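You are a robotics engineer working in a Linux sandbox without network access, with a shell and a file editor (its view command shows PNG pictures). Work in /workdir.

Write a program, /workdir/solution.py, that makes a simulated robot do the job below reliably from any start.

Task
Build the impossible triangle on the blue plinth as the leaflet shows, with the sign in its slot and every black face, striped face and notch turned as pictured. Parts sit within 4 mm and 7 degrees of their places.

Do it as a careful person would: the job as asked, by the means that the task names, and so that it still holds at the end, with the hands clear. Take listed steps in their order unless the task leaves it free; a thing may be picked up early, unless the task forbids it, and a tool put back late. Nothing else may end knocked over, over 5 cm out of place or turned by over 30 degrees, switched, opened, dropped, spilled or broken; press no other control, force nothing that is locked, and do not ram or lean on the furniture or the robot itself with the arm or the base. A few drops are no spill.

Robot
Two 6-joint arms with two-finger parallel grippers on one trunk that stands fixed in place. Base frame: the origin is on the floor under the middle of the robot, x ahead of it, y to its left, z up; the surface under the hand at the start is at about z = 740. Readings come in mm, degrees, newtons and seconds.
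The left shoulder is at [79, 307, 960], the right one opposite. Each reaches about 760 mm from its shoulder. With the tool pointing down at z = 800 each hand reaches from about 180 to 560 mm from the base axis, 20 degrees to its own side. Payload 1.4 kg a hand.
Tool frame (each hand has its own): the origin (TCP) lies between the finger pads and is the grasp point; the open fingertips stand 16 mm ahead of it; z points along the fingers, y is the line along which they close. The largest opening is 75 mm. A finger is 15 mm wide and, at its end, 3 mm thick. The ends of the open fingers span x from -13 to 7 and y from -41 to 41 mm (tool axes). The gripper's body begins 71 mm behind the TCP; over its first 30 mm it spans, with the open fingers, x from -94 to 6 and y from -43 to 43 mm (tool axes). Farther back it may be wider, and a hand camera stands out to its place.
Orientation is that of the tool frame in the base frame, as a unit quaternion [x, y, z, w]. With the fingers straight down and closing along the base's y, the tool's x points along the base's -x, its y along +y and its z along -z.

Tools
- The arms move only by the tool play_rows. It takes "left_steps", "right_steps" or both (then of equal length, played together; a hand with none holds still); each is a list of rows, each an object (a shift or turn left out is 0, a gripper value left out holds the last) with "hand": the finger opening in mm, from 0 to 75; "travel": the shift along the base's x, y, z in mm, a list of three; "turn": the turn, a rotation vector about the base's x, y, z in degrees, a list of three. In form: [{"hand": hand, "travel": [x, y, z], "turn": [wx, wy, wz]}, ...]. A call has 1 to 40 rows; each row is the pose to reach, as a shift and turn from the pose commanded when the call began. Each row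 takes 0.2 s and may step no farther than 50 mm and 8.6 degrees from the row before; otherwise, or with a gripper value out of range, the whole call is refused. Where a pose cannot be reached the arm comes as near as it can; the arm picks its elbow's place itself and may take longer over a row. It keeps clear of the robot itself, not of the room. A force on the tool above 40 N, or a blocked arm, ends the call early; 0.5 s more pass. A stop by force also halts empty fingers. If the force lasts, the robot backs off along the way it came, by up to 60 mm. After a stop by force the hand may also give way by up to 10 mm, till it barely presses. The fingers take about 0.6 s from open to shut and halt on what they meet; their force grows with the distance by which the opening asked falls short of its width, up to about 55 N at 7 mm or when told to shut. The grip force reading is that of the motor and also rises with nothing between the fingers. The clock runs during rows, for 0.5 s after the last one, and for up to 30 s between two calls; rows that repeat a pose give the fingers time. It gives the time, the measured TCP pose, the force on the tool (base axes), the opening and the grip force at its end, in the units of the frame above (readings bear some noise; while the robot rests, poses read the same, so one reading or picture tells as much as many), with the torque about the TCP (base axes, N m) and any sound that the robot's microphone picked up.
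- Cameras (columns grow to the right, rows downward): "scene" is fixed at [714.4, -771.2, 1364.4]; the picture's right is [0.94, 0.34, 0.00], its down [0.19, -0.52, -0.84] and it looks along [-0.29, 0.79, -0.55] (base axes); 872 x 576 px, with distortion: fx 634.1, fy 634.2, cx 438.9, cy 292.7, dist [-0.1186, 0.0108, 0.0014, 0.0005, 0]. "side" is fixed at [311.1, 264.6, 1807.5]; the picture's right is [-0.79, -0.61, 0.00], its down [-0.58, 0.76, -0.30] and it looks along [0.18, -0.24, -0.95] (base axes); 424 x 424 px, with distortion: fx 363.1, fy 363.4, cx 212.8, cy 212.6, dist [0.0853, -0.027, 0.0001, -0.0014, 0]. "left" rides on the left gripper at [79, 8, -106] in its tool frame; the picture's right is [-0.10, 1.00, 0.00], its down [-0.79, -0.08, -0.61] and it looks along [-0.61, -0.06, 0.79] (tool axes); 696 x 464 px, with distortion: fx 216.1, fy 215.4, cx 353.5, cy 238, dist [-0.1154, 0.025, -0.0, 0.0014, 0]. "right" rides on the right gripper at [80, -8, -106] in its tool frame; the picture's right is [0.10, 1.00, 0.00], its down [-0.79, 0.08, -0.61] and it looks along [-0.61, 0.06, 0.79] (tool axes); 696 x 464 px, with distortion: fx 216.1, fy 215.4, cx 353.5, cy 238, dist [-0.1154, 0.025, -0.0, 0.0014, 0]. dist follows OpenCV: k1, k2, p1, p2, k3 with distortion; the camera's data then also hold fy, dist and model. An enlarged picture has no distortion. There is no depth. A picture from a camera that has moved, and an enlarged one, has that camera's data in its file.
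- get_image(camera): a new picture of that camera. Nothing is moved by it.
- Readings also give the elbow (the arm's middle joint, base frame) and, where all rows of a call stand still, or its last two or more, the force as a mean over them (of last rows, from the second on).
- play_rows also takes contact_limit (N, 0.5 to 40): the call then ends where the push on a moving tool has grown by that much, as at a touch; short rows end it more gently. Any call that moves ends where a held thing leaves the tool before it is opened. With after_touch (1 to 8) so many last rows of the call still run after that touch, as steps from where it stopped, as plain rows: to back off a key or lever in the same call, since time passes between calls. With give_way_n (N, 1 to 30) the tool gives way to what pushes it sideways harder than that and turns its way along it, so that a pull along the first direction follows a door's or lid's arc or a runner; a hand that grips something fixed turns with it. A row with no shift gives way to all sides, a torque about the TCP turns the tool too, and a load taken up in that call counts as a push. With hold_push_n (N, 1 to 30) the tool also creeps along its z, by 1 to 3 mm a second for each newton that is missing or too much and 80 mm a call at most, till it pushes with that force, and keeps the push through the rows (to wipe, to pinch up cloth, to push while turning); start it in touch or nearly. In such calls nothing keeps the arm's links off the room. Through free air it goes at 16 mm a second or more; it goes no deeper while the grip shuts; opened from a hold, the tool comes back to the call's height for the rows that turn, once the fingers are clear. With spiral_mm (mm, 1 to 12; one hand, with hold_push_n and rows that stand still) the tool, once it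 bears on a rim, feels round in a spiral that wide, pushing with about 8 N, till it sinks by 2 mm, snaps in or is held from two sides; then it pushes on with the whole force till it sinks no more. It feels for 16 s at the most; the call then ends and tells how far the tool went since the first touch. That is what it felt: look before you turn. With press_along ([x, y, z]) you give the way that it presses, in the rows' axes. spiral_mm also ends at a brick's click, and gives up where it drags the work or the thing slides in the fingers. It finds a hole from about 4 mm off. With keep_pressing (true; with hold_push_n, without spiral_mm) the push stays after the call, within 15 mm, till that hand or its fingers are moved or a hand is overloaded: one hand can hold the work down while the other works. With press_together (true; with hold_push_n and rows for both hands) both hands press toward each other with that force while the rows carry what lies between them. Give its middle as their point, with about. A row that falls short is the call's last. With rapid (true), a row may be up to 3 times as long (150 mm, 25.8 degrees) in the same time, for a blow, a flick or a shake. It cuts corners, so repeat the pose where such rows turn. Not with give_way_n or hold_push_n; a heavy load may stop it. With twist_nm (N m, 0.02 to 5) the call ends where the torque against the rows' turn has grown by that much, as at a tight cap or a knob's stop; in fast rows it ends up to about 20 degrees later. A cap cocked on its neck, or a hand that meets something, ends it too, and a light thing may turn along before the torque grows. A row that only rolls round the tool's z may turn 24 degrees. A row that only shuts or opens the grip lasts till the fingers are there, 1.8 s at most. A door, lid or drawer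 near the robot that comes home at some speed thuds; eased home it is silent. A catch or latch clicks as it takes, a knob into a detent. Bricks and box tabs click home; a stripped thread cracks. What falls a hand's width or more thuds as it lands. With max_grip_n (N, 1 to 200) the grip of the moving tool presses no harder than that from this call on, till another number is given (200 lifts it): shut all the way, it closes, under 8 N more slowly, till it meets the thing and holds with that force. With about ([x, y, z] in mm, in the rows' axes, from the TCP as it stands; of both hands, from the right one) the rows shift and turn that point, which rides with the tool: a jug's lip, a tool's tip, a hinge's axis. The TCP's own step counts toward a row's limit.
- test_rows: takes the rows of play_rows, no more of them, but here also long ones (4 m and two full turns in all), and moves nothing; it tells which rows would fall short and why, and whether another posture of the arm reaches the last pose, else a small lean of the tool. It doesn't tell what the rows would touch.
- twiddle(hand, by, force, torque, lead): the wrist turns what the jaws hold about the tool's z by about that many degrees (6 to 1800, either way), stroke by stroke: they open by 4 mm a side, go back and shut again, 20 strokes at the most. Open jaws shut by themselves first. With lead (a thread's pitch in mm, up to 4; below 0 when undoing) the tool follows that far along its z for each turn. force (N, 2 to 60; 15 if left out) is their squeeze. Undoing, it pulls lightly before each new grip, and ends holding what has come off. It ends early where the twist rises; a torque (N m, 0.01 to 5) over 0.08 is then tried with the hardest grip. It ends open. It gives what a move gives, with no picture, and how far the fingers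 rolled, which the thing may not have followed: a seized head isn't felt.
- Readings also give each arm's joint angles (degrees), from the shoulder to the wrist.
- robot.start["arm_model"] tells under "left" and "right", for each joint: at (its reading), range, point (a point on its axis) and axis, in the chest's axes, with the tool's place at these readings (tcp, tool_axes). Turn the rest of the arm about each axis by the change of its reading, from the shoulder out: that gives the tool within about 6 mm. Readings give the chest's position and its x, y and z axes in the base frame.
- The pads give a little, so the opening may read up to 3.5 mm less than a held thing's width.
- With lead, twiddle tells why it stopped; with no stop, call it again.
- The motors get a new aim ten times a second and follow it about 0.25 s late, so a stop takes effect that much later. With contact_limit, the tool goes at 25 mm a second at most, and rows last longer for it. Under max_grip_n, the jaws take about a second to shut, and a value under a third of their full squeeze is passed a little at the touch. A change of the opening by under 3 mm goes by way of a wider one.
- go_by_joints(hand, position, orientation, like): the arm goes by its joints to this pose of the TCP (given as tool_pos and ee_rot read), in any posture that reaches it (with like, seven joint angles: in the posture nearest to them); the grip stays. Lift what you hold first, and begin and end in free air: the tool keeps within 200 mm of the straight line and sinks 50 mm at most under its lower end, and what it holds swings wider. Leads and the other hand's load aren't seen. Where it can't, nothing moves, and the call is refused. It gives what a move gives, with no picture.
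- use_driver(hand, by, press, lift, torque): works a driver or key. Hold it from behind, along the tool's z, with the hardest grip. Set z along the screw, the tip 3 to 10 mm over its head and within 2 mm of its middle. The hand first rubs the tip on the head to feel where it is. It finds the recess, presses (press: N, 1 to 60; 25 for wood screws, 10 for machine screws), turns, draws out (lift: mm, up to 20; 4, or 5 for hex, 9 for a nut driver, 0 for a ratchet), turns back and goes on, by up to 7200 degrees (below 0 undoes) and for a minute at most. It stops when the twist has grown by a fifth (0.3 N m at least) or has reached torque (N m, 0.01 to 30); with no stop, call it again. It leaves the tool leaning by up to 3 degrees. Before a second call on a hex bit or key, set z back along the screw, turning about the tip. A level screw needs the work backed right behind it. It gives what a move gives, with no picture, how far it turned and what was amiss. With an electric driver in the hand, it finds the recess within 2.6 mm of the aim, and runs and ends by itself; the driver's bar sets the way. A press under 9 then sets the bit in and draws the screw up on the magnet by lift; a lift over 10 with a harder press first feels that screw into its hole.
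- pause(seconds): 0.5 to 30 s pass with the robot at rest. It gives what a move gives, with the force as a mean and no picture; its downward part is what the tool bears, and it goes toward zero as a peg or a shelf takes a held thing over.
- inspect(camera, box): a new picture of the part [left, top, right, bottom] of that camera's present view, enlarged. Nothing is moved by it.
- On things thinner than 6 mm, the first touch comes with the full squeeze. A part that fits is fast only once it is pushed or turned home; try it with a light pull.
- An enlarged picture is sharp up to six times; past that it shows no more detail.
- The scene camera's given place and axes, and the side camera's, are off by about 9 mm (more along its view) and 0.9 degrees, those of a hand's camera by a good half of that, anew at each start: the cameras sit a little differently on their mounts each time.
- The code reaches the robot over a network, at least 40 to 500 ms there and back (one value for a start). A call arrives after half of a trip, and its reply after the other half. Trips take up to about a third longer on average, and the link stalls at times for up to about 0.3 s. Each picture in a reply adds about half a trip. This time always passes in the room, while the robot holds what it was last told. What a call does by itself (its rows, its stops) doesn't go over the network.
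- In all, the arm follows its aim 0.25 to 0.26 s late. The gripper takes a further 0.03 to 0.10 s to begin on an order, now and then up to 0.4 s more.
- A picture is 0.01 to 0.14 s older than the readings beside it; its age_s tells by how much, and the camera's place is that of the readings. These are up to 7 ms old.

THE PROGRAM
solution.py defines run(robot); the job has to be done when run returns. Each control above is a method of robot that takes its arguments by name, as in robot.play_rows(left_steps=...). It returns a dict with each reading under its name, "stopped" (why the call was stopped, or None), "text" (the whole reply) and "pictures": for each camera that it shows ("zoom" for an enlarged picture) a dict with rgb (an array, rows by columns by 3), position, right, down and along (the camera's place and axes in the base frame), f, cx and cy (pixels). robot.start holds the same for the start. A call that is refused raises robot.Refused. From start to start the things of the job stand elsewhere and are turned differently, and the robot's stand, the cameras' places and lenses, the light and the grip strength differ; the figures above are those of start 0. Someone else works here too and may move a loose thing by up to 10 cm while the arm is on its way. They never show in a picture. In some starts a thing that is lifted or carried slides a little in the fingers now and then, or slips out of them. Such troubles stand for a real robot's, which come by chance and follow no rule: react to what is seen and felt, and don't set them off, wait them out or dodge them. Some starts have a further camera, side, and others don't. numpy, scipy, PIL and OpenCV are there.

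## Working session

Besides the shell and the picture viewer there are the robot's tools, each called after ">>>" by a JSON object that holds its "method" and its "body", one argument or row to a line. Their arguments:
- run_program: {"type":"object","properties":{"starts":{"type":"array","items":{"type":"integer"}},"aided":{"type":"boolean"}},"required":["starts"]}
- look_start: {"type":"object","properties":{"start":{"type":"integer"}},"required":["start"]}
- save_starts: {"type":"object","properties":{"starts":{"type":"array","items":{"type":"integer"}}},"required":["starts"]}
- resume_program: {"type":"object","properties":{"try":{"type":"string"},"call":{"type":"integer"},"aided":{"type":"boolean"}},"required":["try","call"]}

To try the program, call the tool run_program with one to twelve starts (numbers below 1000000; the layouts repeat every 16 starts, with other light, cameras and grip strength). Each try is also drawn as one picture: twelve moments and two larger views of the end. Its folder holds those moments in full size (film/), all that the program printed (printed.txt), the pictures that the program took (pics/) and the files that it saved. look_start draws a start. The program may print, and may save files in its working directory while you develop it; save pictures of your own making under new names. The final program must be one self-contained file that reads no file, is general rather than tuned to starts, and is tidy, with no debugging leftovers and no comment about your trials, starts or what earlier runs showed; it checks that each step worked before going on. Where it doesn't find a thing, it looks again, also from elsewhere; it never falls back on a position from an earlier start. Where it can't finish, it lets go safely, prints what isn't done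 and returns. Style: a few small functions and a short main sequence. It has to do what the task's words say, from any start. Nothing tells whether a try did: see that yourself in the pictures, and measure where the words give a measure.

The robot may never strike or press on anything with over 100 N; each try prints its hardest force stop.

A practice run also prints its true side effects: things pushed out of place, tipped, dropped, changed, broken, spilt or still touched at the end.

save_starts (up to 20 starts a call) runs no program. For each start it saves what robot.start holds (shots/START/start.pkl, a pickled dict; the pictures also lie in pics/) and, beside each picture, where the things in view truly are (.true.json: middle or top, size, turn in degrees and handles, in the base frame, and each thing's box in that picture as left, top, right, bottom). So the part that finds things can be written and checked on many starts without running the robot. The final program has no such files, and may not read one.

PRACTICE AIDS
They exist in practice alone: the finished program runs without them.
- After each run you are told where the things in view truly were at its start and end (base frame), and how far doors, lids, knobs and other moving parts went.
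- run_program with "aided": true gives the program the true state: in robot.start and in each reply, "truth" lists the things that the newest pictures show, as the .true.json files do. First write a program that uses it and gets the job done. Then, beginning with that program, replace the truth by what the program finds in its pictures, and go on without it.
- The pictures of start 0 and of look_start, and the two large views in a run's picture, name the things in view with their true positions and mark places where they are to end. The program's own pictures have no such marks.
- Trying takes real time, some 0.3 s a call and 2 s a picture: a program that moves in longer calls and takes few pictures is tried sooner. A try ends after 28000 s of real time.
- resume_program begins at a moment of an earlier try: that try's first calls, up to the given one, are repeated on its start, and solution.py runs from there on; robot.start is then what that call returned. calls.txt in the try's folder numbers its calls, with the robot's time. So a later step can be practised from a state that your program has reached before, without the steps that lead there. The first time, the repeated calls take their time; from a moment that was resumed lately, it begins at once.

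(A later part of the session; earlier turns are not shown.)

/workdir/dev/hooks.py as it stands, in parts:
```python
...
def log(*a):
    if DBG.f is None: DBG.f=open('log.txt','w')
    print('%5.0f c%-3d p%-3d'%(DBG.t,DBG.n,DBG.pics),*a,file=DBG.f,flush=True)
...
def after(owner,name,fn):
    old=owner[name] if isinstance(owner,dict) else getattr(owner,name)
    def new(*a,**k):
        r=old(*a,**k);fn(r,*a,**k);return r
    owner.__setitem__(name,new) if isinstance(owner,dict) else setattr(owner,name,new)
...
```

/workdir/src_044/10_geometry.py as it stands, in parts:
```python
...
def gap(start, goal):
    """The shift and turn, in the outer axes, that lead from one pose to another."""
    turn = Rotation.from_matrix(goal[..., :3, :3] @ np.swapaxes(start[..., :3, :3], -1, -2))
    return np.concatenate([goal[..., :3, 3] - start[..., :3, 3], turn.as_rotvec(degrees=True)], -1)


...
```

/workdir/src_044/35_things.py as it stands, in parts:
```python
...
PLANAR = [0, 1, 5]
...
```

```bash
cd /workdir && cat >> dev/hooks.py <<'E'
after(Arm,'look',lambda r,a,b,*x:log('    meas board',b.pattern.name,sys._getframe(2).f_code.co_name,gap(np.eye(4),b.pose)[PLANAR]))
E
timeout 560 python3 dev/replay.py 044_start9005 999 | tail -1; sed -E 's/ +/ /g; s/\[ /[/g' /tmp/replay/log.txt | awk '{split($2,a,"c"); if (a[2]>=402 && a[2]<=530) print}' | grep -E 'meas board holder|GRASP|WAY|PRINT' | sed 's/meas board holder//' | cut -c1-100; sed -E 's/ +/ /g; s/\[ /[/g' /tmp/replay/log.txt | awk '{split($2,a,"c"); if (a[2]>=446 && a[2]<=460) print}' | grep -E 'meas|PRINT'
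```

```text
ran to end, robot time 0.0 real 67 cpu 67
 451 c402 p223 GRASP notched cube right merit -24.3 head 90 lean 30 w 32.0 
 453 c404 p224  take_hold [513.7 -239.7 -67.5]
 455 c406 p225  steer [513.0 -238.3 -67.2]
 458 c409 p227  steer [513.1 -239.7 -67.4]
 460 c411 p228  steer [512.9 -238.9 -67.3]
 462 c413 p229  steer [512.9 -238.8 -67.4]
 464 c415 p230  take_hold [512.6 -239.0 -67.3]
 469 c419 p232  plug_in [512.6 -239.0 -67.3]
 471 c421 p233  steer [513.2 -238.9 -67.7]
 474 c424 p235  steer [512.4 -238.7 -67.8]
 0 c425 p235 WAY [1 -1] outward -1
 476 c426 p236  look [512.6 -238.8 -67.8]
 479 c429 p238  look [503.7 -237.5 -69.6]
 482 c432 p240  look [495.6 -236.8 -72.0]
 0 c435 p241 GRASP notched cube right merit -13.5 head 180 lean 35 w 32.0 
 487 c437 p242  take_hold [495.6 -236.8 -72.0]
 489 c439 p243  steer [494.9 -237.3 -72.1]
 493 c442 p245  steer [494.0 -235.9 -71.8]
 495 c444 p246  steer [493.6 -235.5 -71.6]
 497 c446 p247  take_hold [494.8 -234.8 -72.5]
 501 c450 p249 PRINT Trouble: the right arm does not reach far enough worked build add_part plug_in 
 508 c457 p255 GRASP notched cube right merit -9.3 head 180 lean 35 w 32.0 
 511 c460 p257 PRINT Trouble: the right arm does not reach far enough worked build add_part plug_in 
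 522 c470 p265  plug_in [500.9 -246.7 -72.8]
 524 c472 p266  steer [501.2 -247.6 -72.9]
 527 c475 p268  steer [501.1 -247.7 -72.9]
 0 c476 p268 WAY [-1 -1] outward 1
 529 c477 p269  look [501.1 -248.7 -73.0]
 532 c480 p271  look [493.3 -245.6 -73.6]
 535 c483 p273  look [487.7 -244.9 -74.5]
 0 c486 p274 GRASP notched cube right merit -27.8 head 90 lean 20 w 32.0 
 541 c488 p275  take_hold [487.7 -244.9 -74.5]
 543 c490 p276  steer [486.5 -244.1 -74.4]
 546 c493 p278  steer [486.2 -243.9 -74.4]
 548 c495 p279  take_hold [486.1 -243.8 -74.4]
 552 c499 p281  plug_in [486.1 -243.8 -74.4]
 554 c501 p282  steer [486.9 -245.2 -74.9]
 557 c504 p284  steer [486.8 -245.4 -75.0]
 0 c505 p284 WAY [1 -1] outward -1
 559 c506 p285  look [486.3 -244.6 -74.9]
 562 c509 p287  look [485.2 -242.7 -74.7]
 565 c512 p289  look [481.6 -243.6 -75.9]
 568 c515 p291  look [480.0 -242.7 -76.6]
 0 c518 p292 GRASP notched cube right merit -15.8 head 180 lean 35 w 32.0 
 574 c520 p293  take_hold [480.0 -242.7 -76.6]
 576 c522 p294  steer [479.3 -241.5 -76.6]
 579 c525 p296  steer [479.8 -242.8 -77.0]
 581 c527 p297  take_hold [479.9 -242.8 -77.1]
 497 c446 p247 meas board holder take_hold [494.8 -234.8 -72.5]
 500 c449 p248 meas [12.7 0.2 14.9 0.1 -24.7 -0.1]
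 501 c450 p249 meas board plinth plug_in [538.9 20.2 -137.2]
 501 c450 p249 PRINT Trouble: the right arm does not reach far enough worked build add_part plug_in land steer
 510 c459 p256 meas [-0.1 0.0 0.1 -0.1 0.0 -0.1]
 511 c460 p257 meas board plinth plug_in [539.0 15.0 -138.5]
 511 c460 p257 PRINT Trouble: the right arm does not reach far enough worked build add_part plug_in land steer
```

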